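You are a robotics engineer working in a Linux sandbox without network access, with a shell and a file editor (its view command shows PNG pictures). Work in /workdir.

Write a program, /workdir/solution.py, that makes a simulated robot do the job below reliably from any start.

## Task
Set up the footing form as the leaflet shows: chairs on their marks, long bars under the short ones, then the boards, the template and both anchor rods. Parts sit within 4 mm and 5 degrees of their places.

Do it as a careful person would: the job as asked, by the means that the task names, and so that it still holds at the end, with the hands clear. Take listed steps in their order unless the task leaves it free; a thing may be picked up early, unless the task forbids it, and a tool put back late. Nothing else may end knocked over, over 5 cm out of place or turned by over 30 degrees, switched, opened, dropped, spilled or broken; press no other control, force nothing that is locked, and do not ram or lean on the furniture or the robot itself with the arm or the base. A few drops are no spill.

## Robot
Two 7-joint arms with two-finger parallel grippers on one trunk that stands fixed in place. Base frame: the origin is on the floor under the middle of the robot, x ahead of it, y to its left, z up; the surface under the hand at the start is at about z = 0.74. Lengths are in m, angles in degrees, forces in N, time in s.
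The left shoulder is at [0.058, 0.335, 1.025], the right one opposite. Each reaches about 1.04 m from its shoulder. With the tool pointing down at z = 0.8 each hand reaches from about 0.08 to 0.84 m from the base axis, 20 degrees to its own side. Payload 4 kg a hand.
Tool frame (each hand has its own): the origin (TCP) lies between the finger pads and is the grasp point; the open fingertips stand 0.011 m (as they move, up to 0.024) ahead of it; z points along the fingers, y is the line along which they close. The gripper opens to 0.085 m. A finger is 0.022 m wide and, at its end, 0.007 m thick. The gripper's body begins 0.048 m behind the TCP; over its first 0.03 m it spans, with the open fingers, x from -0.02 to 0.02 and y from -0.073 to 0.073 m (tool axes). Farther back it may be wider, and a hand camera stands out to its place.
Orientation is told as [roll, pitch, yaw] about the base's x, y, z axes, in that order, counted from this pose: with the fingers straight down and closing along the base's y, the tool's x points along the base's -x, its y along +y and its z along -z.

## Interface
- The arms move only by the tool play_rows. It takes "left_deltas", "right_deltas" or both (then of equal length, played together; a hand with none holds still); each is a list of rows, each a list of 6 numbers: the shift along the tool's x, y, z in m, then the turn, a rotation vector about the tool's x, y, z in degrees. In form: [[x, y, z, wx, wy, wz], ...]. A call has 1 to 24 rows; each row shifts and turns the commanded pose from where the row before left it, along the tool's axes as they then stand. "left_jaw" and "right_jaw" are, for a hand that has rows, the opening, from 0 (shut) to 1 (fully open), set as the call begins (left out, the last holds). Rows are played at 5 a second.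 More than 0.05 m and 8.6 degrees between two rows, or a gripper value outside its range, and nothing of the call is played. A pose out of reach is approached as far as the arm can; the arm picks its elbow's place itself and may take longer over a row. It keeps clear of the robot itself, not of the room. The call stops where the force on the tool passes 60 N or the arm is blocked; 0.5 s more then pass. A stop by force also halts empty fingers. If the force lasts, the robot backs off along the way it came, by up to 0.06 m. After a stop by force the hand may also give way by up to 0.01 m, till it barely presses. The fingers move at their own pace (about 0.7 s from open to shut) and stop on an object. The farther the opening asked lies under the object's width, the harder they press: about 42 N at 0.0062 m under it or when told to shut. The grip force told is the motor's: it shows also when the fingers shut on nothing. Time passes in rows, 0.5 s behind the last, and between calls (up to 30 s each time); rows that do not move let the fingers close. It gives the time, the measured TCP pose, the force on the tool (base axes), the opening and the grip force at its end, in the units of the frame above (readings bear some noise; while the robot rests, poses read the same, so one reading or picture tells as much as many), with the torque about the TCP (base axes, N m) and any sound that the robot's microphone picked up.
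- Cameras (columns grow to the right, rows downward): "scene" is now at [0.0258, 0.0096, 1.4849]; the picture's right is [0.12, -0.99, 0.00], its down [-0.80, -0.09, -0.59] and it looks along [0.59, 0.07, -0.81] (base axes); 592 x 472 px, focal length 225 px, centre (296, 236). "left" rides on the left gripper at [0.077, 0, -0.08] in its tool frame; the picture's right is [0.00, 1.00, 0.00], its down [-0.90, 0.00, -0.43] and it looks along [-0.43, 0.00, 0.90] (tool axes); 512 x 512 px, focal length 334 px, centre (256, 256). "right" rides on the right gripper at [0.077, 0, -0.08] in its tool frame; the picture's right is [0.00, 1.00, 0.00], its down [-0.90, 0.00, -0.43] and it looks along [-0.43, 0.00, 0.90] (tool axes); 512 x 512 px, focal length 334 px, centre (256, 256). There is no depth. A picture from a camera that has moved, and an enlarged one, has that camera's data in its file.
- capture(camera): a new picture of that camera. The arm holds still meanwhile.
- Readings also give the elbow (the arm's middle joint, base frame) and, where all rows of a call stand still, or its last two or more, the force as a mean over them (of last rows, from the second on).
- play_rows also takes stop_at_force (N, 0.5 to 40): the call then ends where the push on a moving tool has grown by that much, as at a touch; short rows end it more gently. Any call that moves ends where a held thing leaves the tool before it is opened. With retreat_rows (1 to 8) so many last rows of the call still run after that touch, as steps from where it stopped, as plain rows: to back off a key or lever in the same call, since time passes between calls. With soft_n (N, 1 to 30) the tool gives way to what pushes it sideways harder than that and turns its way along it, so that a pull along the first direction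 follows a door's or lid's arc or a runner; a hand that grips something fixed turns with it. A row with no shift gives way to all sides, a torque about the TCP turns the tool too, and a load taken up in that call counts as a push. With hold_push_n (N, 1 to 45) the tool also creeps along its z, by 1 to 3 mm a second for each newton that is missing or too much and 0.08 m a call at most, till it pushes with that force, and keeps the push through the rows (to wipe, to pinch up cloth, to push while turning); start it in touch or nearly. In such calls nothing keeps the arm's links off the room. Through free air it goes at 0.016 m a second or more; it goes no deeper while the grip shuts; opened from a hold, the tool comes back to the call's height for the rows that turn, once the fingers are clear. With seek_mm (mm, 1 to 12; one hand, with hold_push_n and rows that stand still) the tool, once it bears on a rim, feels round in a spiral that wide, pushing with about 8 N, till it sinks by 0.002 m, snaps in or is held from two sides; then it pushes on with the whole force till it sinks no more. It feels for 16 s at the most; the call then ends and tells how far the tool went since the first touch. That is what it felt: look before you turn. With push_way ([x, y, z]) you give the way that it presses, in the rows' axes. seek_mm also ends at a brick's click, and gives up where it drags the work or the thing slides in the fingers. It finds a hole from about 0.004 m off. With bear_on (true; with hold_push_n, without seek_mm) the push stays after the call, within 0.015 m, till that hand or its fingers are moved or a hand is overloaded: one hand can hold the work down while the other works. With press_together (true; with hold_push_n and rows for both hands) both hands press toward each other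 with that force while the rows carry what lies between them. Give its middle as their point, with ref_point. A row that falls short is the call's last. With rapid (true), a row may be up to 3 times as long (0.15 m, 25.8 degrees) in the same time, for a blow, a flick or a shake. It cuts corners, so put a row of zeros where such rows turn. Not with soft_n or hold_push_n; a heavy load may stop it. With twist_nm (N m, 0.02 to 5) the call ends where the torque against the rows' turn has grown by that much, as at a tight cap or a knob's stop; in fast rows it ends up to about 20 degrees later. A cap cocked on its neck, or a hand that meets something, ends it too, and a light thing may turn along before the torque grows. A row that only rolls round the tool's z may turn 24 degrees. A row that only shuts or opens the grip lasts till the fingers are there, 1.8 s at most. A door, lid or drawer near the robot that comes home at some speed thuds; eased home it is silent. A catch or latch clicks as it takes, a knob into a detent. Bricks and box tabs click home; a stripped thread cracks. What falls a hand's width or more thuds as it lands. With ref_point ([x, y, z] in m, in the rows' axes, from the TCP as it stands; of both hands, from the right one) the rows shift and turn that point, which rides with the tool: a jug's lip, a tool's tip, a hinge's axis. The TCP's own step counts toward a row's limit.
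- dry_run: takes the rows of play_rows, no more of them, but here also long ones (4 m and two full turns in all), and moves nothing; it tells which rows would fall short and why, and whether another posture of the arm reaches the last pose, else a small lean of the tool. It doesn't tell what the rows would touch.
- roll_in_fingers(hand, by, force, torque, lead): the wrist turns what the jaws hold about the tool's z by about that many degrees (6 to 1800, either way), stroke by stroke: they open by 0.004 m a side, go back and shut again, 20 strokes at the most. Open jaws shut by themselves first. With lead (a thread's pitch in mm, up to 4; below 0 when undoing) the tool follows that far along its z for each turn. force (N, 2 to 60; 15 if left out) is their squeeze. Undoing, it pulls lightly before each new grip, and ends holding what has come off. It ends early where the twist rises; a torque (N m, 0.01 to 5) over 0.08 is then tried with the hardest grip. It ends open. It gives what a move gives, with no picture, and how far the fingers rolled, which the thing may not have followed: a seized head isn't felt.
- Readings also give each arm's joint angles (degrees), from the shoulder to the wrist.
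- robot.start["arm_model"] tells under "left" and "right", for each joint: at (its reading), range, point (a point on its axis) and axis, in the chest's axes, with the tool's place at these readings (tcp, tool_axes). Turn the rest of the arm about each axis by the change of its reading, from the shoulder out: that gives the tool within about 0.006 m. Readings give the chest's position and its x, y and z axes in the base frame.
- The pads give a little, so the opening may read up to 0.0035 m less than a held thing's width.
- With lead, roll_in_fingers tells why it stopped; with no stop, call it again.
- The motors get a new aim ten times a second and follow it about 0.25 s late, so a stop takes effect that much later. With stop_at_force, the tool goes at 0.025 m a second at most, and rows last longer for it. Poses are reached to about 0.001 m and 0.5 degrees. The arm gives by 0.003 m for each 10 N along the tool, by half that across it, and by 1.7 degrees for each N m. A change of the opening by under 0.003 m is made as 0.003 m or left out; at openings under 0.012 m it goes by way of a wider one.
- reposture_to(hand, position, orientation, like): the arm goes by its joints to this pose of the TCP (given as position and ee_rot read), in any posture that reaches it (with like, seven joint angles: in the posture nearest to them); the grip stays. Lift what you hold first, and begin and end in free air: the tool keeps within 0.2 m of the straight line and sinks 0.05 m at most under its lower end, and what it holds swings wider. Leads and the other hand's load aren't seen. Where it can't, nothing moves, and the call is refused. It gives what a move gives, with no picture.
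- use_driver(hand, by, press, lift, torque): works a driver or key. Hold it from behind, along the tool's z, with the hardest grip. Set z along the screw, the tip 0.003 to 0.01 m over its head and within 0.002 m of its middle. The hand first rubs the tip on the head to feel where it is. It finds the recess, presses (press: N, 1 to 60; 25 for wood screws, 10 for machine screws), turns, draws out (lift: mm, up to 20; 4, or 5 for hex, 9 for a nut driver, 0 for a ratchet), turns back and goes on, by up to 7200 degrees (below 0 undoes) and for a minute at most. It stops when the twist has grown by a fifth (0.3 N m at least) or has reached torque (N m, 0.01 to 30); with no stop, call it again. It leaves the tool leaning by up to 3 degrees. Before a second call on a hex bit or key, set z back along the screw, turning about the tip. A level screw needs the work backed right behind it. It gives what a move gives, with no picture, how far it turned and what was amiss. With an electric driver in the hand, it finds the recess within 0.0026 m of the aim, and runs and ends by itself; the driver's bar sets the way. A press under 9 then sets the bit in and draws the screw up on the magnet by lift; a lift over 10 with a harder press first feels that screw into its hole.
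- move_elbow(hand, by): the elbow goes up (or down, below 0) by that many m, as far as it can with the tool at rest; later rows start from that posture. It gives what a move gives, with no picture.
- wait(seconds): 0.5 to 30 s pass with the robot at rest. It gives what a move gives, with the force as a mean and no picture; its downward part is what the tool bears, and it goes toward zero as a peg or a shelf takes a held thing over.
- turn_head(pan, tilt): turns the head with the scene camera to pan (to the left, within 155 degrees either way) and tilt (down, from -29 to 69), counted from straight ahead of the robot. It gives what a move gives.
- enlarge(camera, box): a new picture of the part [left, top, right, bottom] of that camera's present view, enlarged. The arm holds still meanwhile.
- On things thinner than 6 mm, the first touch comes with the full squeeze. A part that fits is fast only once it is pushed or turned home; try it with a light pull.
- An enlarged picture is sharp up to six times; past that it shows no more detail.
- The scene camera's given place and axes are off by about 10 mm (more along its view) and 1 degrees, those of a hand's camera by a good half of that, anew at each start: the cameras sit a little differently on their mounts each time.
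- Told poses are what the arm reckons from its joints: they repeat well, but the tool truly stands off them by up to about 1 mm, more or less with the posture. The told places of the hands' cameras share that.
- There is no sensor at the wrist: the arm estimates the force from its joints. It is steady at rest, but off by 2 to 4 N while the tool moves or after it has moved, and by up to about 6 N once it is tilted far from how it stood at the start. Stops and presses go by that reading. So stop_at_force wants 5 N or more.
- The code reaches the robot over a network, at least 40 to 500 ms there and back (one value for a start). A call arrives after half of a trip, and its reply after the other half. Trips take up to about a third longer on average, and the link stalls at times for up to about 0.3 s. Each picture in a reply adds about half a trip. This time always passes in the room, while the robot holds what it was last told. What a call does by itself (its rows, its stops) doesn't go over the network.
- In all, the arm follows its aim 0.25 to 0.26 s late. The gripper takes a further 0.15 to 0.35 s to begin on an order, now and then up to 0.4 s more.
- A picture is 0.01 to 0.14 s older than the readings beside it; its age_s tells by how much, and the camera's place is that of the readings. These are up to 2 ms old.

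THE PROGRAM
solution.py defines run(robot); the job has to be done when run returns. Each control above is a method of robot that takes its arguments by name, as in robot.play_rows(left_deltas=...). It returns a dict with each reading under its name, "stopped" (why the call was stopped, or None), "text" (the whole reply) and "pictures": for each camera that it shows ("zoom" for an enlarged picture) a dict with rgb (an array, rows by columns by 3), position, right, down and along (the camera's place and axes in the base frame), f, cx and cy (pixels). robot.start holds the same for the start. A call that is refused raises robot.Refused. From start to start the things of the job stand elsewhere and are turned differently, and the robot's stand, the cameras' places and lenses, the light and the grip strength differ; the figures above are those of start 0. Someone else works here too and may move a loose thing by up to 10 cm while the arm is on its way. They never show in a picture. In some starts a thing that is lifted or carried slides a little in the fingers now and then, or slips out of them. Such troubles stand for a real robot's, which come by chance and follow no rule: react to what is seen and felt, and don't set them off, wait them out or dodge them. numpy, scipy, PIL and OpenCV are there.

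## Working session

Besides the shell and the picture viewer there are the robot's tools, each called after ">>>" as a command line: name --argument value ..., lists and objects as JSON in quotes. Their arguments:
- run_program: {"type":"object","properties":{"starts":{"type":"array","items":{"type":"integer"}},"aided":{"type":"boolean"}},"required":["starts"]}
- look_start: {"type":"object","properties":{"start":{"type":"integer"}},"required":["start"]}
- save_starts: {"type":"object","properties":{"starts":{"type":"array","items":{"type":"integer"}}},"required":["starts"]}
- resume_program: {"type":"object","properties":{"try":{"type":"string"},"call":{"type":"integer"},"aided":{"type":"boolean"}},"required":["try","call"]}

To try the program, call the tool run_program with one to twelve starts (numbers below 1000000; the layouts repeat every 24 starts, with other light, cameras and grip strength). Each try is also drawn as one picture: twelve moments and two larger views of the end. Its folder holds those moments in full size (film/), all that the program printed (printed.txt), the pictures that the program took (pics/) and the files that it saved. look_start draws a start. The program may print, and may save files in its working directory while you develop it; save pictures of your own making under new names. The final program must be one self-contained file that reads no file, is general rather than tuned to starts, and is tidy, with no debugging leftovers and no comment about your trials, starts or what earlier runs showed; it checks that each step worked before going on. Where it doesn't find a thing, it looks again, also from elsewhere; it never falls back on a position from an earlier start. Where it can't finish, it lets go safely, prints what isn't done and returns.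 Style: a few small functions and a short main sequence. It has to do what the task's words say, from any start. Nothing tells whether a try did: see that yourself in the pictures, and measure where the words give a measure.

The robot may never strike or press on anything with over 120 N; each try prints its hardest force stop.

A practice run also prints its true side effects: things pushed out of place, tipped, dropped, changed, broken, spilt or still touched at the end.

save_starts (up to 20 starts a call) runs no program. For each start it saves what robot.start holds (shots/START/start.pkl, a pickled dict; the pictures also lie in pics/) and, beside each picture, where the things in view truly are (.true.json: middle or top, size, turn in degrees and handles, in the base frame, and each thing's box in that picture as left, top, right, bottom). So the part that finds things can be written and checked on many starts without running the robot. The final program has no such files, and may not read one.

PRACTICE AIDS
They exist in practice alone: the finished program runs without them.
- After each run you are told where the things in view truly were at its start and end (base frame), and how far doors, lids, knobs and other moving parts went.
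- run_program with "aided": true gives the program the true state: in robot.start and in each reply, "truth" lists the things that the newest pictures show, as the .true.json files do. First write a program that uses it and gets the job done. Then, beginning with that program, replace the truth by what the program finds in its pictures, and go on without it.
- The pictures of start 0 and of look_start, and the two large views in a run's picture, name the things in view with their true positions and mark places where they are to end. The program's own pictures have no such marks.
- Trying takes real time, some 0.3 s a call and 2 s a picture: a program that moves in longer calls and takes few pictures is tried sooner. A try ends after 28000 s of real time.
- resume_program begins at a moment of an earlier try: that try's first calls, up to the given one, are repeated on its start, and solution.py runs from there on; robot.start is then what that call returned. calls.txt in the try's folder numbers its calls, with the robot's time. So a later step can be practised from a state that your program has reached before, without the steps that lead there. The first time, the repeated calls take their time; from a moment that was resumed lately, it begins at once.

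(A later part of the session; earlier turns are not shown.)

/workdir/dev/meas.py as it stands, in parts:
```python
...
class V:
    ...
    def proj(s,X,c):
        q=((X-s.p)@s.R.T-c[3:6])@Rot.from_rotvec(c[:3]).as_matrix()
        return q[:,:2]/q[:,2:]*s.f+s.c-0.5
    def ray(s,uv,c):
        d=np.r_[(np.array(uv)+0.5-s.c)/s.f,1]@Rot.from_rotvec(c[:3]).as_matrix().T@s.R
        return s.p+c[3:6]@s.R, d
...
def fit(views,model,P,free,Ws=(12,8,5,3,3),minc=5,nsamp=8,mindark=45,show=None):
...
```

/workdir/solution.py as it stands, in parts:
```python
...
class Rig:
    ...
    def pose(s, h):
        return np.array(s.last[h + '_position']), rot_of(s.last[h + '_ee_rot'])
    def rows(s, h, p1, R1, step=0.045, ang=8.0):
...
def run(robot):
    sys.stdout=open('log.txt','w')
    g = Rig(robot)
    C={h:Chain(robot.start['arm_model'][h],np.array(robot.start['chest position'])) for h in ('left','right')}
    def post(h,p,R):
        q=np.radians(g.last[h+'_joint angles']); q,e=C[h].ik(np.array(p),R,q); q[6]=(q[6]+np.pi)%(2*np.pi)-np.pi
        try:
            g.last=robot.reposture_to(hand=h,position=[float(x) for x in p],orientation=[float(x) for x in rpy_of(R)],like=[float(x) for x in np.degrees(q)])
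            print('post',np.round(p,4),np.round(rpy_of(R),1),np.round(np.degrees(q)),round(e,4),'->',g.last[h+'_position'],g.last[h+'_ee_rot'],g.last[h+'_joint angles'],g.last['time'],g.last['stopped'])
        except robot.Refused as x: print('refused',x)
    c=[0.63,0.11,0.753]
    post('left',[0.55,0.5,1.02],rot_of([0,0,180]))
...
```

View /workdir/pics/m1.png

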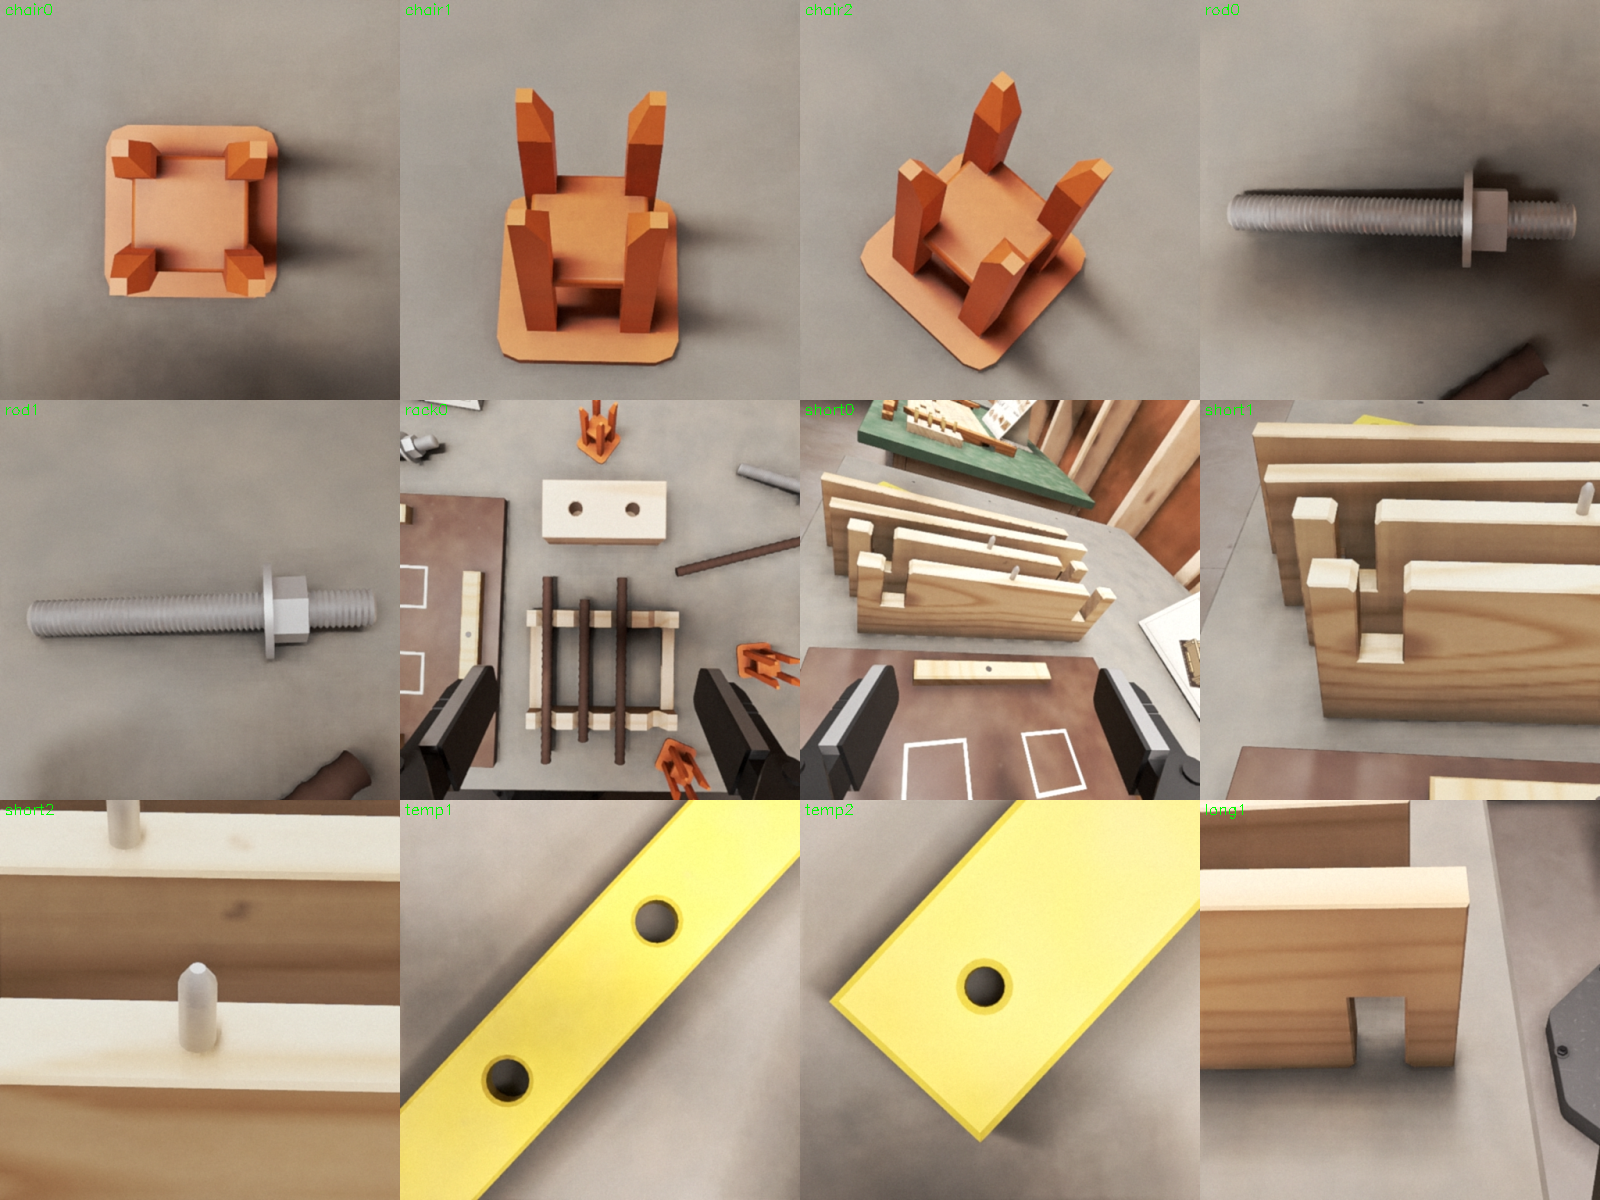

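```bash
cd /workdir
cat > dev/m2.py <<'E'
import sys; sys.path.insert(0,'dev')
from meas import *
d='runs/007_start0/'
P=pickle.load(open('dev/P0.pkl','rb')); P={k:v for k,v in P.items() if not k.startswith('runs')}
pl=P['p'].copy()
vs=[V(d+f'cal_right{i}.pkl','right') for i in range(6)]
P.update(mx=.075,my=.05,ms=.046,cx=.1565,cy=.131,cw=.019,cl1=.14,cl2=.16,ch=.012,W=.369,H=.314)
P=fit(vs,casting,P,['right','p','yaw'],Ws=(14,10,6))
for v in vs: P[v.name]=np.zeros(6)
P=fit(vs,casting,P,['right','p','yaw','mx','my','ms','cx','cy','cw','cl1','cl2','ch','W','H','bias']+[v.name for v in vs],Ws=(3,2.5))
pickle.dump(P,open('dev/P1.pkl','wb'))
v=V(d+'chair0.pkl','right'); print(v.R,v.f,v.c)
E
python3 dev/m2.py | grep -v runs
cat > dev/m3.py <<'E'
import sys; sys.path.insert(0,'dev')
from meas import *
d='runs/007_start0/'
P=pickle.load(open('dev/P1.pkl','rb'))
def plane(n,cam,uvs,o,nrm,ax):
    v=V(d+n+'.pkl',cam); out=[]
    for uv in uvs:
        p,r=v.ray(np.array(uv)*512/400,P[cam]); X=p+r*((np.array(o)-p)@nrm)/(r@nrm); out.append((X-o)@np.array(ax).T)
    return np.round(np.array(out)*1000,1)
def rectify(n,cam,o,ex,ey,w,h,s):
    v=V(d+n+'.pkl',cam); a,b=np.meshgrid(np.arange(-w*s,w*s)/s/1000,-np.arange(-h*s,h*s)/s/1000)
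    X=o+a[...,None]*ex+b[...,None]*ey; uv=v.proj(X.reshape(-1,3),P[cam]).reshape(*a.shape,2).astype(np.float32)
    im=cv2.remap(v.rgb[...,::-1].copy(),uv[...,0],uv[...,1],cv2.INTER_CUBIC)
    for k in range(-200,201,5):
        if abs(k)<w: cv2.line(im,((w+k)*s,0),((w+k)*s,8 if k%10 else 2*h*s),(255,80,0),1); k%10 or cv2.putText(im,str(k),((w+k)*s+2,20),0,.4,(0,0,0))
        if abs(k)<h: cv2.line(im,(0,(h-k)*s),(8 if k%10 else 2*w*s,(h-k)*s),(255,80,0),1); k%10 or cv2.putText(im,str(k),(10,(h-k)*s-2),0,.4,(0,0,0))
    return im
def ax(y): y=np.radians(y); return np.array([np.cos(y),np.sin(y),0]),np.array([-np.sin(y),np.cos(y),0])
Z=np.array([0,0,1.])
e1,e2=ax(6); o=np.array([.594,-.378,.74])
L=[rectify('chair0','right',o+.06*Z,-e2,e1,25,25,8),rectify('chair0','right',o+.03*Z,-e2,e1,25,25,8),rectify('chair1','right',o-.0145*e1+.03*Z,-e2,Z,25,40,5)]
L[2]=cv2.copyMakeBorder(L[2],0,0,0,150,0)
e1,e2=ax(-1); L.append(rectify('short1','right',np.array([.654,.333,.74])-.0095*e2-.11*e1+.05*Z,e1,Z,50,50,4))
e1,e2=ax(-20); r=rectify('rod0','right',np.array([.801,-.406,.7535]),e1*.993-.0*Z+.12*Z,e2,66,22,9)
e1,e2=ax(0); r2=rectify('long1','left',np.array([.627,.475,.74])+.0095*e2-.13*e1+.045*Z,e1,Z,50,49,4)
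e1,e2=ax(156); t=rectify('temp0','left',np.array([.65,.59,.759]),e1,e2,165,25,3)
e1,e2=ax(156); t2=rectify('temp2','left',np.array([.65,.59,.759])+.1365*e1,e1,e2,25,25,8)
W=np.zeros((1200,1600,3),np.uint8); W[:400]=np.hstack(L); W[400:400+r.shape[0],:r.shape[1]]=r; W[400:792,1200:]=r2; W[800:950,:990]=t; W[800:,1200:]=t2
t3=rectify('temp1','left',np.array([.65,.59,.759]),e1,e2,55,12,10); W[960:,:1100]=t3
cv2.imwrite('pics/m1.png',W)
E
python3 dev/m3.py
```

```text
med res ['0.20/276', '0.14/265', '0.12/269', '0.15/276', '0.18/276', '0.20/276']
right [  0.7   -1.72 -12.48   1.24  -4.54   2.75]
p [629.28 110.06 751.72]
yaw -1605.71
med res ['0.09/278', '0.09/266', '0.06/268', '0.09/280', '0.07/277', '0.10/280']
right [  0.26  -0.85 -14.1    1.    -4.71   3.74]
p [629.38 110.08 751.77]
yaw -1603.91
mx 74.83
my 49.93
ms 45.67
cx 156.18
cy 130.66
cw 18.94
cl1 139.47
cl2 159.47
ch 11.62
W 367.95
H 313.32
bias -492.19
[[ 0.09790503 -0.99519497  0.00125435]
 [-0.99515539 -0.09788963  0.00913077]
 [-0.00896411 -0.00214222 -0.99995753]] 1221.9 [256. 256.]
```

View /workdir/pics/m1.png

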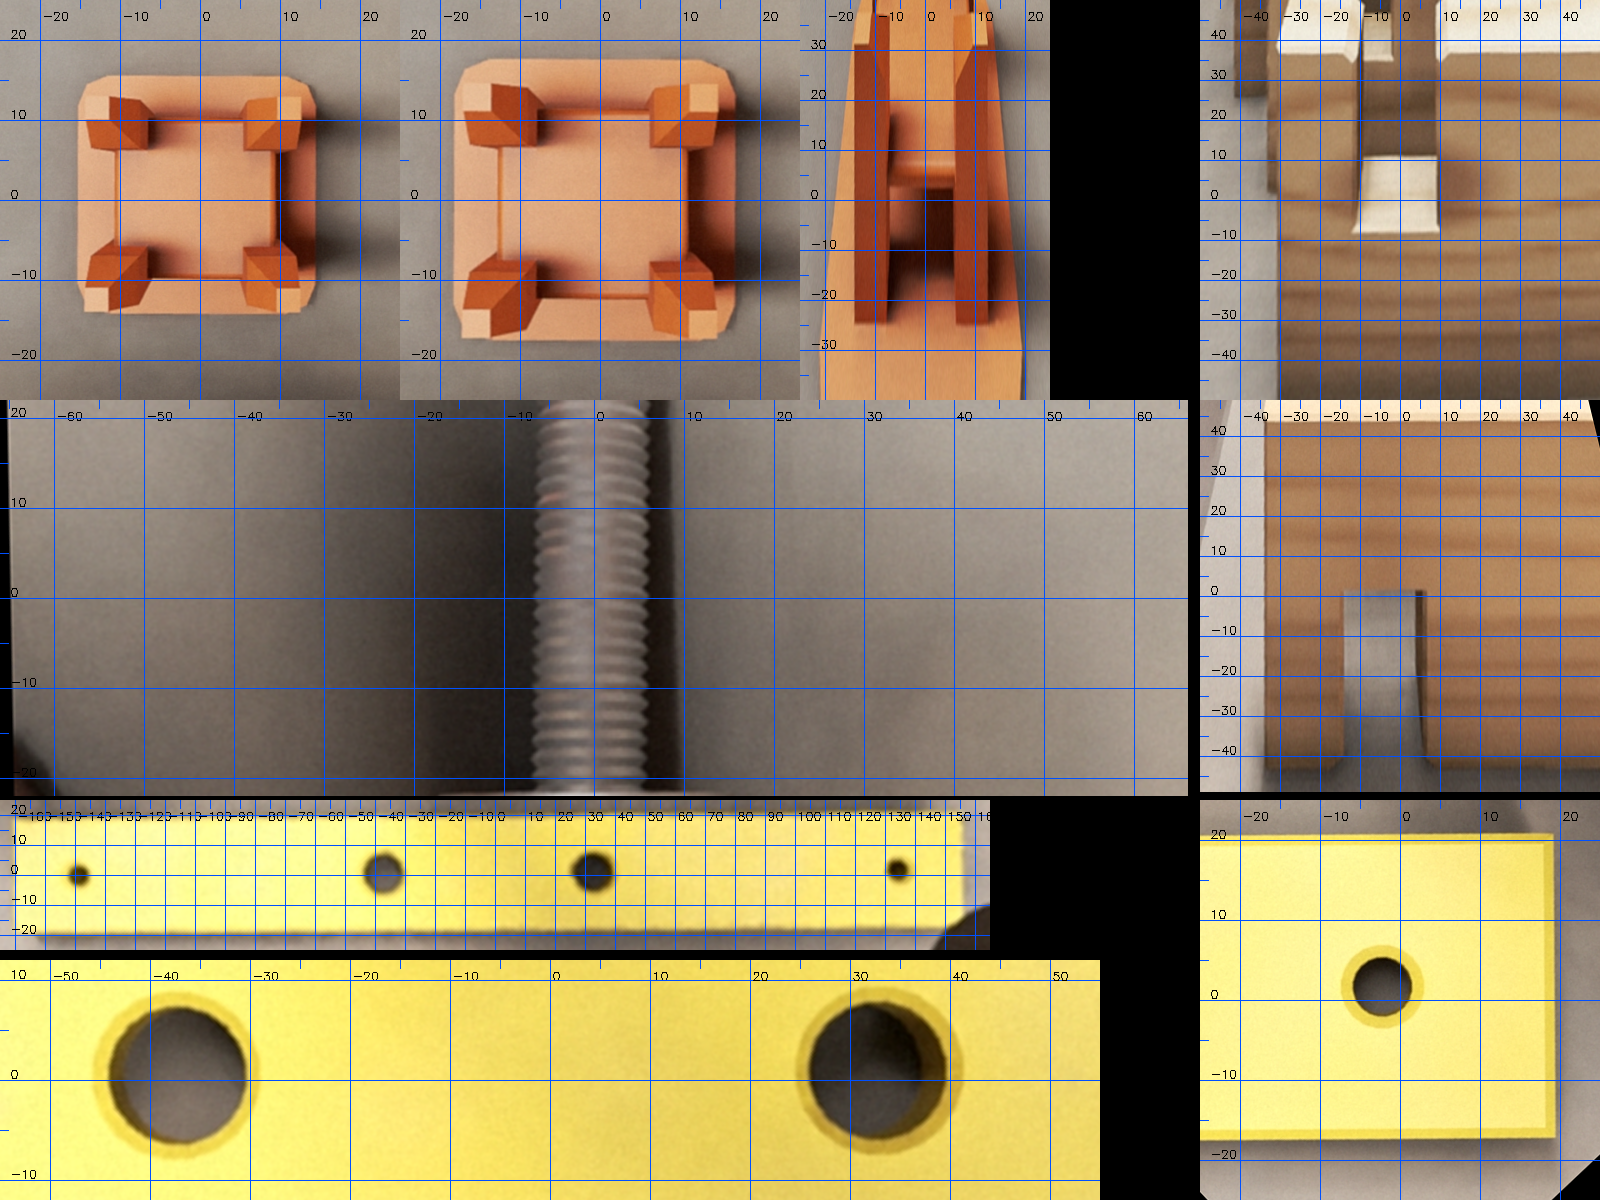

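```bash
cd /workdir
mkdir -p src; cat > src/a_geo.py <<'E'
"""Sets up the footing form: chairs, long bars, short bars, boards, template, anchor rods.

Parts are found by colour and shape, then measured by fitting their edge models to the
pictures. All poses are 4x4 matrices in the base frame; lengths in m, angles in radians.
"""
from itertools import product

import cv2
import numpy as np
from numpy.linalg import inv, norm
from scipy.ndimage import gaussian_filter1d
from scipy.spatial.transform import Rotation

DEG = np.pi / 180
TABLE = 0.74


# ---------------------------------------------------------------- geometry

def frame(shift=(0, 0, 0), turn=(0, 0, 0)):
    pose = np.eye(4)
    pose[:3, :3] = Rotation.from_rotvec(turn).as_matrix()
    pose[:3, 3] = shift
    return pose


def flat(x, y, z, yaw=0.0):
    return frame((x, y, z), (0, 0, yaw))


def nudge(six):
    return frame(six[:3], six[3:6])


def raised(pose, height):
    return frame((0, 0, height)) @ pose


def apply(pose, points):
    return np.asarray(points) @ pose[:3, :3].T + pose[:3, 3]


def turn_of(pose):
    return Rotation.from_matrix(pose[:3, :3]).as_rotvec()


def yaw_of(pose):
    return np.arctan2(pose[1, 0], pose[0, 0])


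def wrap(angle):
    return (angle + np.pi) % (2 * np.pi) - np.pi


def unit(vectors):
    return vectors / np.maximum(norm(vectors, axis=-1, keepdims=True), 1e-12)


def gap(a, b):
    """Distance and angle between two poses."""
    return norm(a[:3, 3] - b[:3, 3]), norm(turn_of(inv(a) @ b))


def tool_pose(point, heading, lean=(0, 0)):
    """Fingers down, camera toward the heading, then the fingers swung toward the lean."""
    return frame(point, (lean[1], -lean[0], 0)) @ flat(0, 0, 0, heading) @ np.diag([1., -1, -1, 1])


def heading_and_lean(tool):
    lean = unit(tool[:2, 2]) * np.arccos(np.clip(-tool[2, 2], -1, 1))
    return yaw_of(frame(turn=(-lean[1], lean[0], 0)) @ tool), lean


# ---------------------------------------------------------------- shapes

class Shape:
    """Boxes and cylinders (along x) that hide and obstruct, and edges to match in pictures.

    An edge sample is a row: point, tangent, and the side that is brighter (zero if unknown).
    """

    def __init__(self, spacing=0.004):
        self.spacing, self.boxes, self.cylinders = spacing, [], []
        self.edges = np.zeros((0, 9))

    def box(self, x, y, z):
        self.boxes.append(np.sort([x, y, z]).T)

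    def cylinder(self, start, end, radius, dark=False):
        self.cylinders.append((start, end, radius, dark))
        self.box((start, end), (-radius, radius), (-radius, radius))

    def line(self, a, b, bright=(0, 0, 0)):
        a, b = np.array(a, float), np.array(b, float)
        count = max(1, round(norm(b - a) / self.spacing))
        rows = [np.r_[a + (b - a) * (i + 0.5) / count, unit(b - a), bright] for i in range(count)]
        self.edges = np.vstack([self.edges, rows])

    def outline(self, x, y, z, inside=0, corner=0.0):
        """A level rectangle; inside is 1 where it is brighter than its surroundings, -1 where darker."""
        (x0, x1), (y0, y1) = sorted(x), sorted(y)
        for side, sign in ((y0, inside), (y1, -inside)):
            self.line((x0 + corner, side, z), (x1 - corner, side, z), (0, sign, 0))
        for side, sign in ((x0, inside), (x1, -inside)):
            self.line((side, y0 + corner, z), (side, y1 - corner, z), (sign, 0, 0))

    def uprights(self, xs, ys, z):
        for x, y in product(xs, ys):
            self.line((x, y, z[0]), (x, y, z[1]))

    def hole(self, x, z, radius):
        for angle in np.arange(12) * np.pi / 6:
            out = np.array([np.cos(angle), np.sin(angle), 0])
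            self.edges = np.vstack([self.edges, np.r_[(x, 0, z) + radius * out, -out[1], out[0], 0, out]])

    def samples(self, eye):
        """The edges, with the outlines that the cylinders show to an eye in the shape's frame."""
        rows = [self.edges]
        toward = np.r_[0, unit(eye[1:])]
        across = np.cross((1, 0, 0), toward)
        for start, end, radius, dark in self.cylinders:
            count = max(1, round((end - start) / self.spacing))
            along = np.outer(start + (end - start) * (np.arange(count) + 0.5) / count, (1, 0, 0))
            cosine = min(radius / max(norm(eye[1:]), 1e-6), 1)
            for sign in (-1, 1):
                out = cosine * toward + sign * np.sqrt(1 - cosine ** 2) * across
                rows.append(np.c_[along + radius * out, np.tile(np.r_[1, 0, 0, dark * out], (count, 1))])
            for x, sign in ((start, -1), (end, 1)):
                facing = np.sign(eye[0] - x) == sign
                angles = np.linspace(-1.1, 1.1, int(radius / 0.0009)) + np.pi * facing
                out = np.outer(np.cos(angles), toward) + np.outer(np.sin(angles), across)
                rows.append(np.c_[(x, 0, 0) + radius * out, np.cross((1, 0, 0), out),
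                                  np.tile((dark * sign, 0, 0), (len(out), 1))])
        return np.vstack(rows)

    def skin(self, spacing):
        """Points on the faces of the boxes."""
        points = []
        for low, high in self.boxes:
            axes = [np.linspace(a, b, int(np.ceil((b - a) / spacing)) + 1) for a, b in zip(low, high)]
            grid = np.stack(np.meshgrid(*axes), -1).reshape(-1, 3)
            points.append(grid[((grid == low) | (grid == high)).any(1)])
        return np.vstack(points)


def both(half):
    return -half, half


THICK, HIGH, NOTCH, NOTCH_DEPTH = 0.019, 0.0889, 0.0206, 0.045
MARK_X, MARK_Y = 0.075, 0.05
WALL_X, WALL_Y = 0.1365, 0.1111
PLATE, SEAT, CHAIR_HIGH, PIN = 0.013, 0.033, 0.06, 0.016
BAR = 0.0127
ROD_HOLE, ROD_BELOW, NUT_TOP, ROD_TOP, WASHER = 0.035, 0.078, 0.014, 0.037, 0.016


def casting_shape():
    shape = Shape(0.007)
    shape.box(both(0.1845), both(0.157), (-PLATE, 0))
    shape.outline(both(0.1843), both(0.157), -0.0005)
    for x, y in product(both(MARK_X), both(MARK_Y)):
        for half, inside in ((0.0245, 1), (0.0215, -1)):
            shape.outline((x - half, x + half), (y - half, y + half), 0, inside, 0.003)
    for sign in (-1, 1):
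        for x, y in (((sign * 0.147, sign * 0.166), both(0.07)), (both(0.08), (sign * 0.1215, sign * 0.1405))):
            shape.box(x, y, (0, 0.0117))
            shape.outline(x, y, 0.0117, 1)
    return shape


def chair_shape():
    shape = Shape(0.003)
    shape.box(both(0.02), both(0.02), (0, 0.0035))
    shape.outline(both(0.02), both(0.02), 0.0035, corner=0.005)
    shape.outline(both(0.02), both(0.02), 0, corner=0.005)
    shape.box(both(0.0115), both(0.0115), (SEAT - 0.004, SEAT))
    shape.outline(both(0.0115), both(0.0115), SEAT, corner=0.005)
    for sx, sy in product((-1, 1), repeat=2):
        x, y = (sx * 0.007, sx * 0.0135), (sy * 0.007, sy * 0.0135)
        tip_x, tip_y = (sx * 0.0105, sx * 0.0135), (sy * 0.0105, sy * 0.0135)
        shape.box(x, y, (0.0035, 0.05))
        shape.box(tip_x, tip_y, (0.05, CHAIR_HIGH))
        shape.uprights(x, y, (0.005, 0.049))
        shape.uprights(x[1:], y[1:], (0.049, CHAIR_HIGH))
        shape.outline(tip_x, tip_y, CHAIR_HIGH)
    return shape


def bar_shape(length):
    shape = Shape()
    shape.cylinder(-length / 2, length / 2, BAR / 2, dark=True)
    return shape


def board_shape(notch_at, open_above):
    """A board on its edge, with a notch near each end; those with notches above carry a pin."""
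    shape, y, top = Shape(), both(THICK / 2), HIGH - 0.0007
    inner, outer, end = notch_at - NOTCH / 2, notch_at + NOTCH / 2, notch_at + 0.0299
    floor = HIGH - NOTCH_DEPTH if open_above else NOTCH_DEPTH
    body, toothed = ((0, floor), (floor, top)) if open_above else ((floor, top), (0, floor))
    teeth = [(-end, -outer), both(inner), (outer, end)]
    shape.box(both(end), y, body)
    for x in teeth:
        shape.box(x, y, toothed)
    for x in teeth if open_above else [both(end)]:
        shape.outline(x, y, top, 1)
    for x in [both(end)] if open_above else teeth:
        shape.outline(x, y, 0.0003)
    for x in ((-outer, -inner), (inner, outer)):
        shape.outline(x, y, floor)
        shape.uprights(x, y, toothed)
    shape.uprights(both(end), y, (0, top))
    if open_above:
        shape.box(both(0.003), both(0.003), (top, HIGH + PIN))
    return shape


def template_shape():
    shape = Shape()
    shape.box(both(0.158), both(0.019), (0, THICK - 0.0007))
    for z in (0.0007, THICK - 0.0007):
        shape.outline(both(0.158), both(0.019), z)
    for sign, (x, radius) in product((-1, 1), ((ROD_HOLE, 0.0069), (WALL_X, 0.00365))):
        shape.hole(sign * x, THICK - 0.0009, radius)
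    return shape


def rod_shape():
    """Along x from the tip to the top, with the origin under the washer."""
    shape = Shape(0.003)
    for start, end, radius in ((-ROD_BELOW, 0, 0.006), (0, 0.003, WASHER), (0.003, NUT_TOP, 0.0103),
                               (NUT_TOP, ROD_TOP, 0.006)):
        shape.cylinder(start, end, radius)
    return shape


def block_shape(x, y, z):
    shape = Shape()
    shape.box(x, y, z)
    shape.outline(x, y, z[1], 1)
    return shape


def rack_shape():
    shape = Shape()
    for sign in (-1, 1):
        shape.box((sign * 0.047, sign * 0.067), both(0.085), (0, 0.022))
        shape.box(both(0.047), (sign * 0.071, sign * 0.085), (0, 0.008))
    return shape


def fingertip_reach(opening):
    return np.sqrt(0.0572 ** 2 - (opening / 2 - 0.0055) ** 2) - 0.0329


def gripper_shape(opening):
    shape, half, tip = Shape(), opening / 2, fingertip_reach(opening)
    for sign in (-1, 1):
        for x, inner, outer, near, far in ((0.011, 0, 0.007, 0.012, 0), (0.011, 0, 0.010, 0.024, 0.012),
                                           (0.011, 0, 0.014, 0.038, 0.024), (0.0195, 0.002, 0.032, 0.072, 0.038)):
            shape.box(both(x), (sign * (half + inner), sign * (half + outer)), (tip - near, tip - far))
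    shape.box(both(0.02), both(0.073), (-0.1, -0.048))
    shape.box(both(0.04), both(0.045), (-0.15, -0.075))
    shape.box(both(0.047), both(0.047), (-0.31, -0.15))
    shape.box((0.047, 0.08), both(0.047), (-0.2, -0.14))
    shape.box((0.058, 0.106), both(0.02), (-0.12, -0.074))
    return shape


SHAPES = {
    "casting board": casting_shape(), "chair": chair_shape(),
    "long bar": bar_shape(0.21), "short bar": bar_shape(0.16),
    "short board": board_shape(WALL_Y, True), "long board": board_shape(WALL_X, False),
    "template": template_shape(), "rod": rod_shape(),
    "rod block": block_shape(both(0.055), both(0.025), (0, 0.04)), "bar rest": rack_shape(),
}


class Thing:
    def __init__(self, kind, pose, shape=None):
        self.kind, self.pose, self.shape = kind, pose, shape or SHAPES[kind]

    @property
    def at(self):
        return self.pose[:3, 3]

    def moved(self, pose):
        return Thing(self.kind, pose, self.shape)

    def distance(self, points):
        """Of each point from the thing's boxes; below zero inside."""
        boxes = np.array(self.shape.boxes)
        local = apply(inv(self.pose), points)[:, None]
        out = np.maximum(boxes[:, 0] - local, local - boxes[:, 1])
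        return (norm(np.maximum(out, 0), axis=2) + np.minimum(out.max(2), 0)).min(1)

    def hides(self, points, eye):
        """Which points lie behind the thing, seen from the eye."""
        boxes = np.array(self.shape.boxes)
        back = inv(self.pose)
        eye, points = apply(back, eye), apply(back, points)
        ray = (points - eye)[:, None] + 1e-9
        a, b = (boxes[:, 0] + 0.0004 - eye) / ray, (boxes[:, 1] - 0.0004 - eye) / ray
        enter, leave = np.minimum(a, b).max(2), np.maximum(a, b).min(2)
        if self.shape.cylinders:
            radii = np.array([c[2] for c in self.shape.cylinders]) - 0.0004
            square = (ray[..., 1:] ** 2).sum(2)
            middle = -(ray[..., 1:] @ eye[1:]) / square
            spread = middle ** 2 - (eye[1:] @ eye[1:] - radii ** 2) / square
            half = np.where(spread > 0, np.sqrt(abs(spread)), -1)
            enter, leave = np.maximum(enter, middle - half), np.minimum(leave, middle + half)
        return ((enter < leave) & (enter < 1) & (leave > 0)).any(1)
E
cat > src/b_view.py <<'E'


# ---------------------------------------------------------------- pictures and edge fitting

class View:
    """A picture, the pose of its camera, and the parts of the robot that may be in the way."""

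    def __init__(self, picture, correction, blockers):
        self.rgb = picture["rgb"].astype(np.float32)
        self.focal, self.centre = picture["f"], np.array([picture["cx"], picture["cy"]]) - 0.5
        self.pose, self.blockers = correction @ told_pose(picture), blockers

    @property
    def eye(self):
        return self.pose[:3, 3]

    def pixels(self, seen):
        """Of points in the camera's frame."""
        return seen[..., :2] / np.maximum(seen[..., 2:], 1e-3) * self.focal + self.centre

    def project(self, points):
        return self.pixels(apply(inv(self.pose), points))

    def shows(self, pixels, margin=3):
        return ((pixels > margin) & (pixels < np.array(self.rgb.shape[1::-1]) - 1 - margin)).all(-1)

    def sees(self, points, things=()):
        clear = self.shows(self.project(points))
        for thing in [*self.blockers, *things]:
            clear[clear] = ~thing.hides(points[clear], self.eye)
        return clear


def told_pose(picture):
    pose = frame(picture["position"])
    pose[:3, :3] = Rotation.from_matrix(np.c_[picture["right"], picture["down"], picture["along"]]).as_matrix()
    return pose


def lookup(image, pixels):
    pixels = pixels.astype(np.float32)
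    return cv2.remap(image, pixels[..., 0], pixels[..., 1], cv2.INTER_LINEAR, borderMode=cv2.BORDER_REPLICATE)


class Trace:
    """The edge samples of a thing that a view shows, and the picture's edges next to them."""

    def __init__(self, view, thing, others):
        samples = thing.shape.samples(apply(inv(thing.pose), view.eye))
        self.view = view
        self.samples = samples[view.sees(apply(thing.pose, samples[:, :3]), [thing, *others])]
        self.points = self.samples[:, :3]

    def search(self, seen_pose, width):
        """Looks across each sample for the strongest few edges within that many pixels."""
        def pixels(offsets):
            return self.view.pixels(apply(seen_pose, self.points + 1e-4 * offsets))
        self.origin = pixels(0)
        tangent = unit(pixels(self.samples[:, 3:6]) - self.origin)
        self.normal = tangent[:, ::-1] * (1, -1)
        polarity = np.sign(((pixels(self.samples[:, 6:]) - self.origin) * self.normal).sum(1))[:, None]
        steps = np.arange(-width - 3, width + 3.1, 0.5)
        across = self.origin[:, None] + steps[:, None] * self.normal[:, None]
        colours = sum(lookup(self.view.rgb, across + k * tangent[:, None]) for k in (-2, -1, 0, 1, 2)) / 5
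        slope = 2 * gaussian_filter1d(colours, 1.5, axis=1, order=1)
        strength = np.where(polarity, polarity * slope.mean(2), norm(slope, axis=2) / 1.73)
        left, middle, right = strength[:, 4:-6], strength[:, 5:-5], strength[:, 6:-4]
        peaks = np.where((middle > left) & (middle >= right), middle, 0)
        fine = steps[5:-5] + 0.25 * (left - right) / np.minimum(left - 2 * middle + right, -1e-6)
        best = np.argsort(-peaks, axis=1)[:, :4]
        peaks = np.take_along_axis(peaks, best, 1)
        self.found = np.take_along_axis(fine, best, 1)
        self.weight = np.clip((peaks - 1.5) / 5, 0, 1) * np.clip(peaks / (0.5 * peaks[:, :1] + 1e-6), 0, 1)

    def offsets(self, seen_pose):
        return ((self.view.pixels(apply(seen_pose, self.points)) - self.origin) * self.normal).sum(1)

    def pull(self, offsets, spread):
        """How far each sample lies from its likely edge, and how sure that is."""
        misses = self.found - offsets[:, None]
        likely = self.weight * np.exp(-0.5 * (misses / spread) ** 2)
        total = likely.sum(1)
        return (likely * misses).sum(1) / (total + 1e-9), total / (total + 0.2)


def align(pairs, arrange, sigma, widths):
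    """Finds the parameters, each with its prior spread, that lay the models on the pictures' edges.

    pairs holds (view, thing, other things); arrange gives the camera's and the thing's pose for
    each pair. Returns the parameters, the share of samples that met an edge, their count, and
    the parameters' remaining spreads.
    """
    sigma = np.array(sigma, float)
    values, share, count, normal = np.zeros(len(sigma)), 0.0, 0, np.diag(sigma ** -2)

    def seen(parameters):
        return [inv(camera) @ pose for camera, pose in arrange(parameters)]

    for width in widths:
        traces = [(i, Trace(view, thing.moved(view.pose @ pose), others))
                  for i, ((view, thing, others), pose) in enumerate(zip(pairs, seen(values)))]
        traces = [(i, trace) for i, trace in traces if len(trace.points)]
        if not traces:
            return values, 0.0, 0, sigma
        for i, trace in traces:
            trace.search(seen(values)[i], width)

        def offsets(parameters):
            poses = seen(parameters)
            return np.concatenate([trace.offsets(poses[i]) for i, trace in traces])

        start, begun = offsets(values), values.copy()
        slopes = np.stack([(offsets(values + step) - start) / 1e-5 for step in 1e-5 * np.eye(len(sigma))], 1)
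        cuts = np.cumsum([len(trace.points) for _, trace in traces])[:-1]
        for spread in np.geomspace(width / 2, max(width / 6, 0.7), 8):
            now = np.split(start + slopes @ (values - begun), cuts)
            misses, sure = np.hstack([trace.pull(part, spread) for (_, trace), part in zip(traces, now)])
            weights = sure / max(spread, 1) ** 2
            normal = slopes.T @ (weights[:, None] * slopes) + np.diag(sigma ** -2)
            values = values + np.linalg.solve(normal, slopes.T @ (weights * misses) - values / sigma ** 2)
        share, count = np.mean((sure > 0.4) & (abs(misses) < 1.2)), len(sure)
    return values, share, count, np.sqrt(np.diag(inv(normal)))
E
cat > src/c_arm.py <<'E'


# ---------------------------------------------------------------- arms

UPPER_ARM, FOREARM, WRIST, FULL_OPEN = 0.4208, 0.3143, 0.3095, 0.085
CAMERA = frame((0.077, 0, -0.08), (0, -25.4 * DEG, 0))


class Setback(Exception):
    """A step that did not work and may be tried again."""


class Arm:
    """One arm. Its poses are the told ones, corrected by what its camera has seen."""

    def __init__(self, cell, name):
        self.cell, self.robot, self.name = cell, cell.robot, name
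        self.side = 1 if name == "left" else -1
        start = self.robot.start
        self.shoulder = np.add(start["chest position"], start["arm_model"][name]["point"][1])
        self.offset, self.mount = np.eye(4), np.eye(4)
        self.aim = self.told()
        self.parked = False

    def read(self, what):
        return np.array(self.cell.reply[f"{self.name}_{what}"], float)

    def told(self):
        turn = Rotation.from_euler("xyz", self.read("ee_rot"), degrees=True).as_rotvec()
        return frame(self.read("position"), turn) @ np.diag([-1., 1, -1, 1])

    @property
    def pose(self):
        return self.offset @ self.told()

    def bearing(self, point):
        return np.arctan2(*(point - self.shoulder)[1::-1])

    def twist(self, tool):
        """About how far the last joint stands from the middle of its range."""
        return wrap(heading_and_lean(tool)[0] - self.bearing(apply(tool, (0, 0, -WRIST))))

    def strain(self, tool):
        """How awkward the pose is with the elbow up; infinite out of reach."""
        span = apply(tool, (0, 0, -WRIST)) - self.shoulder
        length = norm(span)
        if not 0.28 < length < 0.727:
            return np.inf
        along = span / length
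        sine = np.sqrt(1 - ((FOREARM ** 2 + length ** 2 - UPPER_ARM ** 2) / (2 * FOREARM * length)) ** 2)
        forearm = along * np.sqrt(1 - sine ** 2) - sine * unit((0, 0, 1) - along[2] * along)
        bend, twist = np.arccos(np.clip(forearm @ tool[:3, 2], -1, 1)), abs(self.twist(tool))
        if bend > 112 * DEG or twist > 140 * DEG:
            return np.inf
        return (max(length - 0.66, 0.38 - length, 0) / 0.04) ** 2 + (twist / (100 * DEG)) ** 4 \
            + (max(bend - 90 * DEG, 0) / (15 * DEG)) ** 2

    def between(self, a, b, step=0.045, turn=7.5 * DEG):
        """Poses on the straight way from a to b that keep the last joint inside its range."""
        (heading, lean), (goal_heading, goal_lean) = heading_and_lean(a), heading_and_lean(b)
        swing = wrap(goal_heading - heading)
        swing += 2 * np.pi * round((self.twist(b) - self.twist(a) - swing) / (2 * np.pi))
        count = max(norm(b[:3, 3] - a[:3, 3]) / step, (abs(swing) + norm(goal_lean - lean)) / turn, 1)
        return [tool_pose(a[:3, 3] + t * (b[:3, 3] - a[:3, 3]), heading + t * swing, lean + t * (goal_lean - lean))
                for t in np.linspace(0, 1, int(np.ceil(count)) + 1)[1:]]

    def rows(self, goals, **sizes):
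        """The told poses on the way through the goals, and the rows that lead there."""
        poses = [self.aim]
        for goal in goals:
            poses += self.between(poses[-1], inv(self.offset) @ goal, **sizes)
        steps = [inv(a) @ b for a, b in zip(poses, poses[1:])]
        return poses[1:], [np.r_[step[:3, 3], turn_of(step) / DEG].tolist() for step in steps]

    def play(self, rows, aim, opening=None, **options):
        if opening is not None:
            options[f"{self.name}_jaw"] = float(np.clip(opening / FULL_OPEN, 0, 1))
        reply = self.cell.reply = self.robot.play_rows(**{f"{self.name}_deltas": rows}, **options)
        distance, angle = gap(aim, self.told())
        self.aim = self.told() if reply["stopped"] or distance > 0.002 or angle > DEG else aim
        self.parked = False
        return not reply["stopped"] and distance < 0.006 and angle < 3 * DEG

    def move(self, *goals, step=0.045, **options):
        """Goes through the goals; tells whether it got there."""
        poses, rows = self.rows(goals, step=step)
        return all(self.play(rows[i:i + 24], poses[i:i + 24][-1], **options) for i in range(0, len(rows), 24))

    def set_jaws(self, opening):
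        self.play([[0.0] * 6] * 2, self.aim, opening)

    def can_follow(self, goals):
        rows = self.rows(goals, step=0.5, turn=45 * DEG)[1]
        return "fall short" not in self.robot.dry_run(**{f"{self.name}_deltas": rows[:24]})["text"]

    def reposture(self, tool):
        """Goes by the joints to the pose, with the elbow up and the wrist unwound."""
        told = inv(self.offset) @ tool
        angles = Rotation.from_matrix(told[:3, :3] @ np.diag([-1, 1, -1])).as_euler("xyz", degrees=True)
        like = [-self.side * self.bearing(told[:3, 3]) / DEG, 25, 0, 85, 0, 60, -self.side * self.twist(told) / DEG]
        self.cell.reply = self.robot.reposture_to(hand=self.name, position=told[:3, 3].tolist(),
                                                  orientation=angles.tolist(), like=[float(a) for a in like])
        self.aim = self.told()

    def solids(self):
        """The gripper and the links, as they stand."""
        tool = self.pose
        things = [Thing("hand", tool, gripper_shape(min(self.read("opening"), FULL_OPEN)))]
        joints = [self.shoulder, self.read("elbow"), apply(tool, (0, 0, -WRIST))]
        for a, b in zip(joints, joints[1:]):
            link = Shape()
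            link.cylinder(-0.05, norm(b - a) + 0.05, 0.06)
            axis = np.cross((1, 0, 0), b - a)
            things.append(Thing("link", frame(a, unit(axis) * np.arctan2(norm(axis), (b - a)[0])), link))
        return things

    def viewpoint(self, target, distance, twist=0.0, lean=25 * DEG, aside=0.0):
        """The tool pose from which the camera looks at the target from that far."""
        bearing = self.bearing(target)
        tool = tool_pose((0, 0, 0), bearing + twist, lean * np.array([np.cos(bearing + aside), np.sin(bearing + aside)]))
        return frame(target - apply(tool @ CAMERA, (0, 0, distance))) @ tool
E
cat > dev/collect.py <<'E'

import pickle
class Cell:
    def __init__(s, robot):
        s.robot=robot; s.reply=robot.start
def run(robot):
    c=Cell(robot); arms=[Arm(c,'left'),Arm(c,'right')]; D={}; truth={}
    def keep(name,r,key,arm=None):
        D[name]=dict(pic=r['pictures'][key],reply={k:v for k,v in c.reply.items() if k not in('pictures','arm_model')})
        for t in r.get('truth',[]): truth[(t['name'],round(t['centre'][0],2),round(t['centre'][1],2))]=t
    c.reply=robot.turn_head(pan=0,tilt=50)
    for a in arms: a.reposture(tool_pose((0.33,0.52*a.side,1.05),0.5*a.side))
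    r=robot.capture(camera='scene'); keep('scene',r,'scene'); v=View(r['pictures']['scene'],np.eye(4),[])
    cb=[t for t in r['truth'] if t['name']=='casting board'][0]; C=np.array(cb['centre'])
    for i,(y0,y1) in enumerate([(-0.75,-0.2),(-0.3,0.3),(0.2,0.8)]):
        px=v.project(np.array(list(product((0.4,1.0),(y0,y1),(0.74,0.8))))); box=[*np.maximum(px.min(0),0),*np.minimum(px.max(0),(592,472))]
        keep(f'tile{i}',robot.enlarge(camera='scene',box=[int(b) for b in box]),'zoom')
    for a in arms:
        for i,(tw,ln,aside,d) in enumerate([(0,28,0,0.33),(95,22,-10,0.30),(40,38,25,0.25),(-45,35,-25,0.27),(-100,22,10,0.32)]):
            T=a.viewpoint(C,d,tw*DEG,ln*DEG,aside*DEG)
            ok=a.move(T); keep(f'cal_{a.name}{i}',robot.capture(camera=a.name),a.name)
            if not ok: print(a.name,i,a.strain(T),c.reply['stopped'])
        ts=[t for t in truth.values() if (t['name'] in('anchor rod',) and a.name=='right') or (t['name']=='short form board' and a.name=='left')][:2]
        for i,t in enumerate(ts):
            p=np.array(t['centre'])
            T=min((a.viewpoint(p,0.3,0,l*DEG) for l in (25,35,45,55)),key=a.strain); a.move(T); keep(f'look_{a.name}{i}',robot.capture(camera=a.name),a.name)
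        a.move(tool_pose((0.45,0.3*a.side,1.05),0),tool_pose((0.33,0.52*a.side,1.05),0.5*a.side))
    pickle.dump((D,list(truth.values()),{k:v for k,v in robot.start.items() if k!='pictures'}),open('data.pkl','wb'))
E
cat src/a_geo.py src/b_view.py src/c_arm.py dev/collect.py > solution.py
```

```text
(no output)
```

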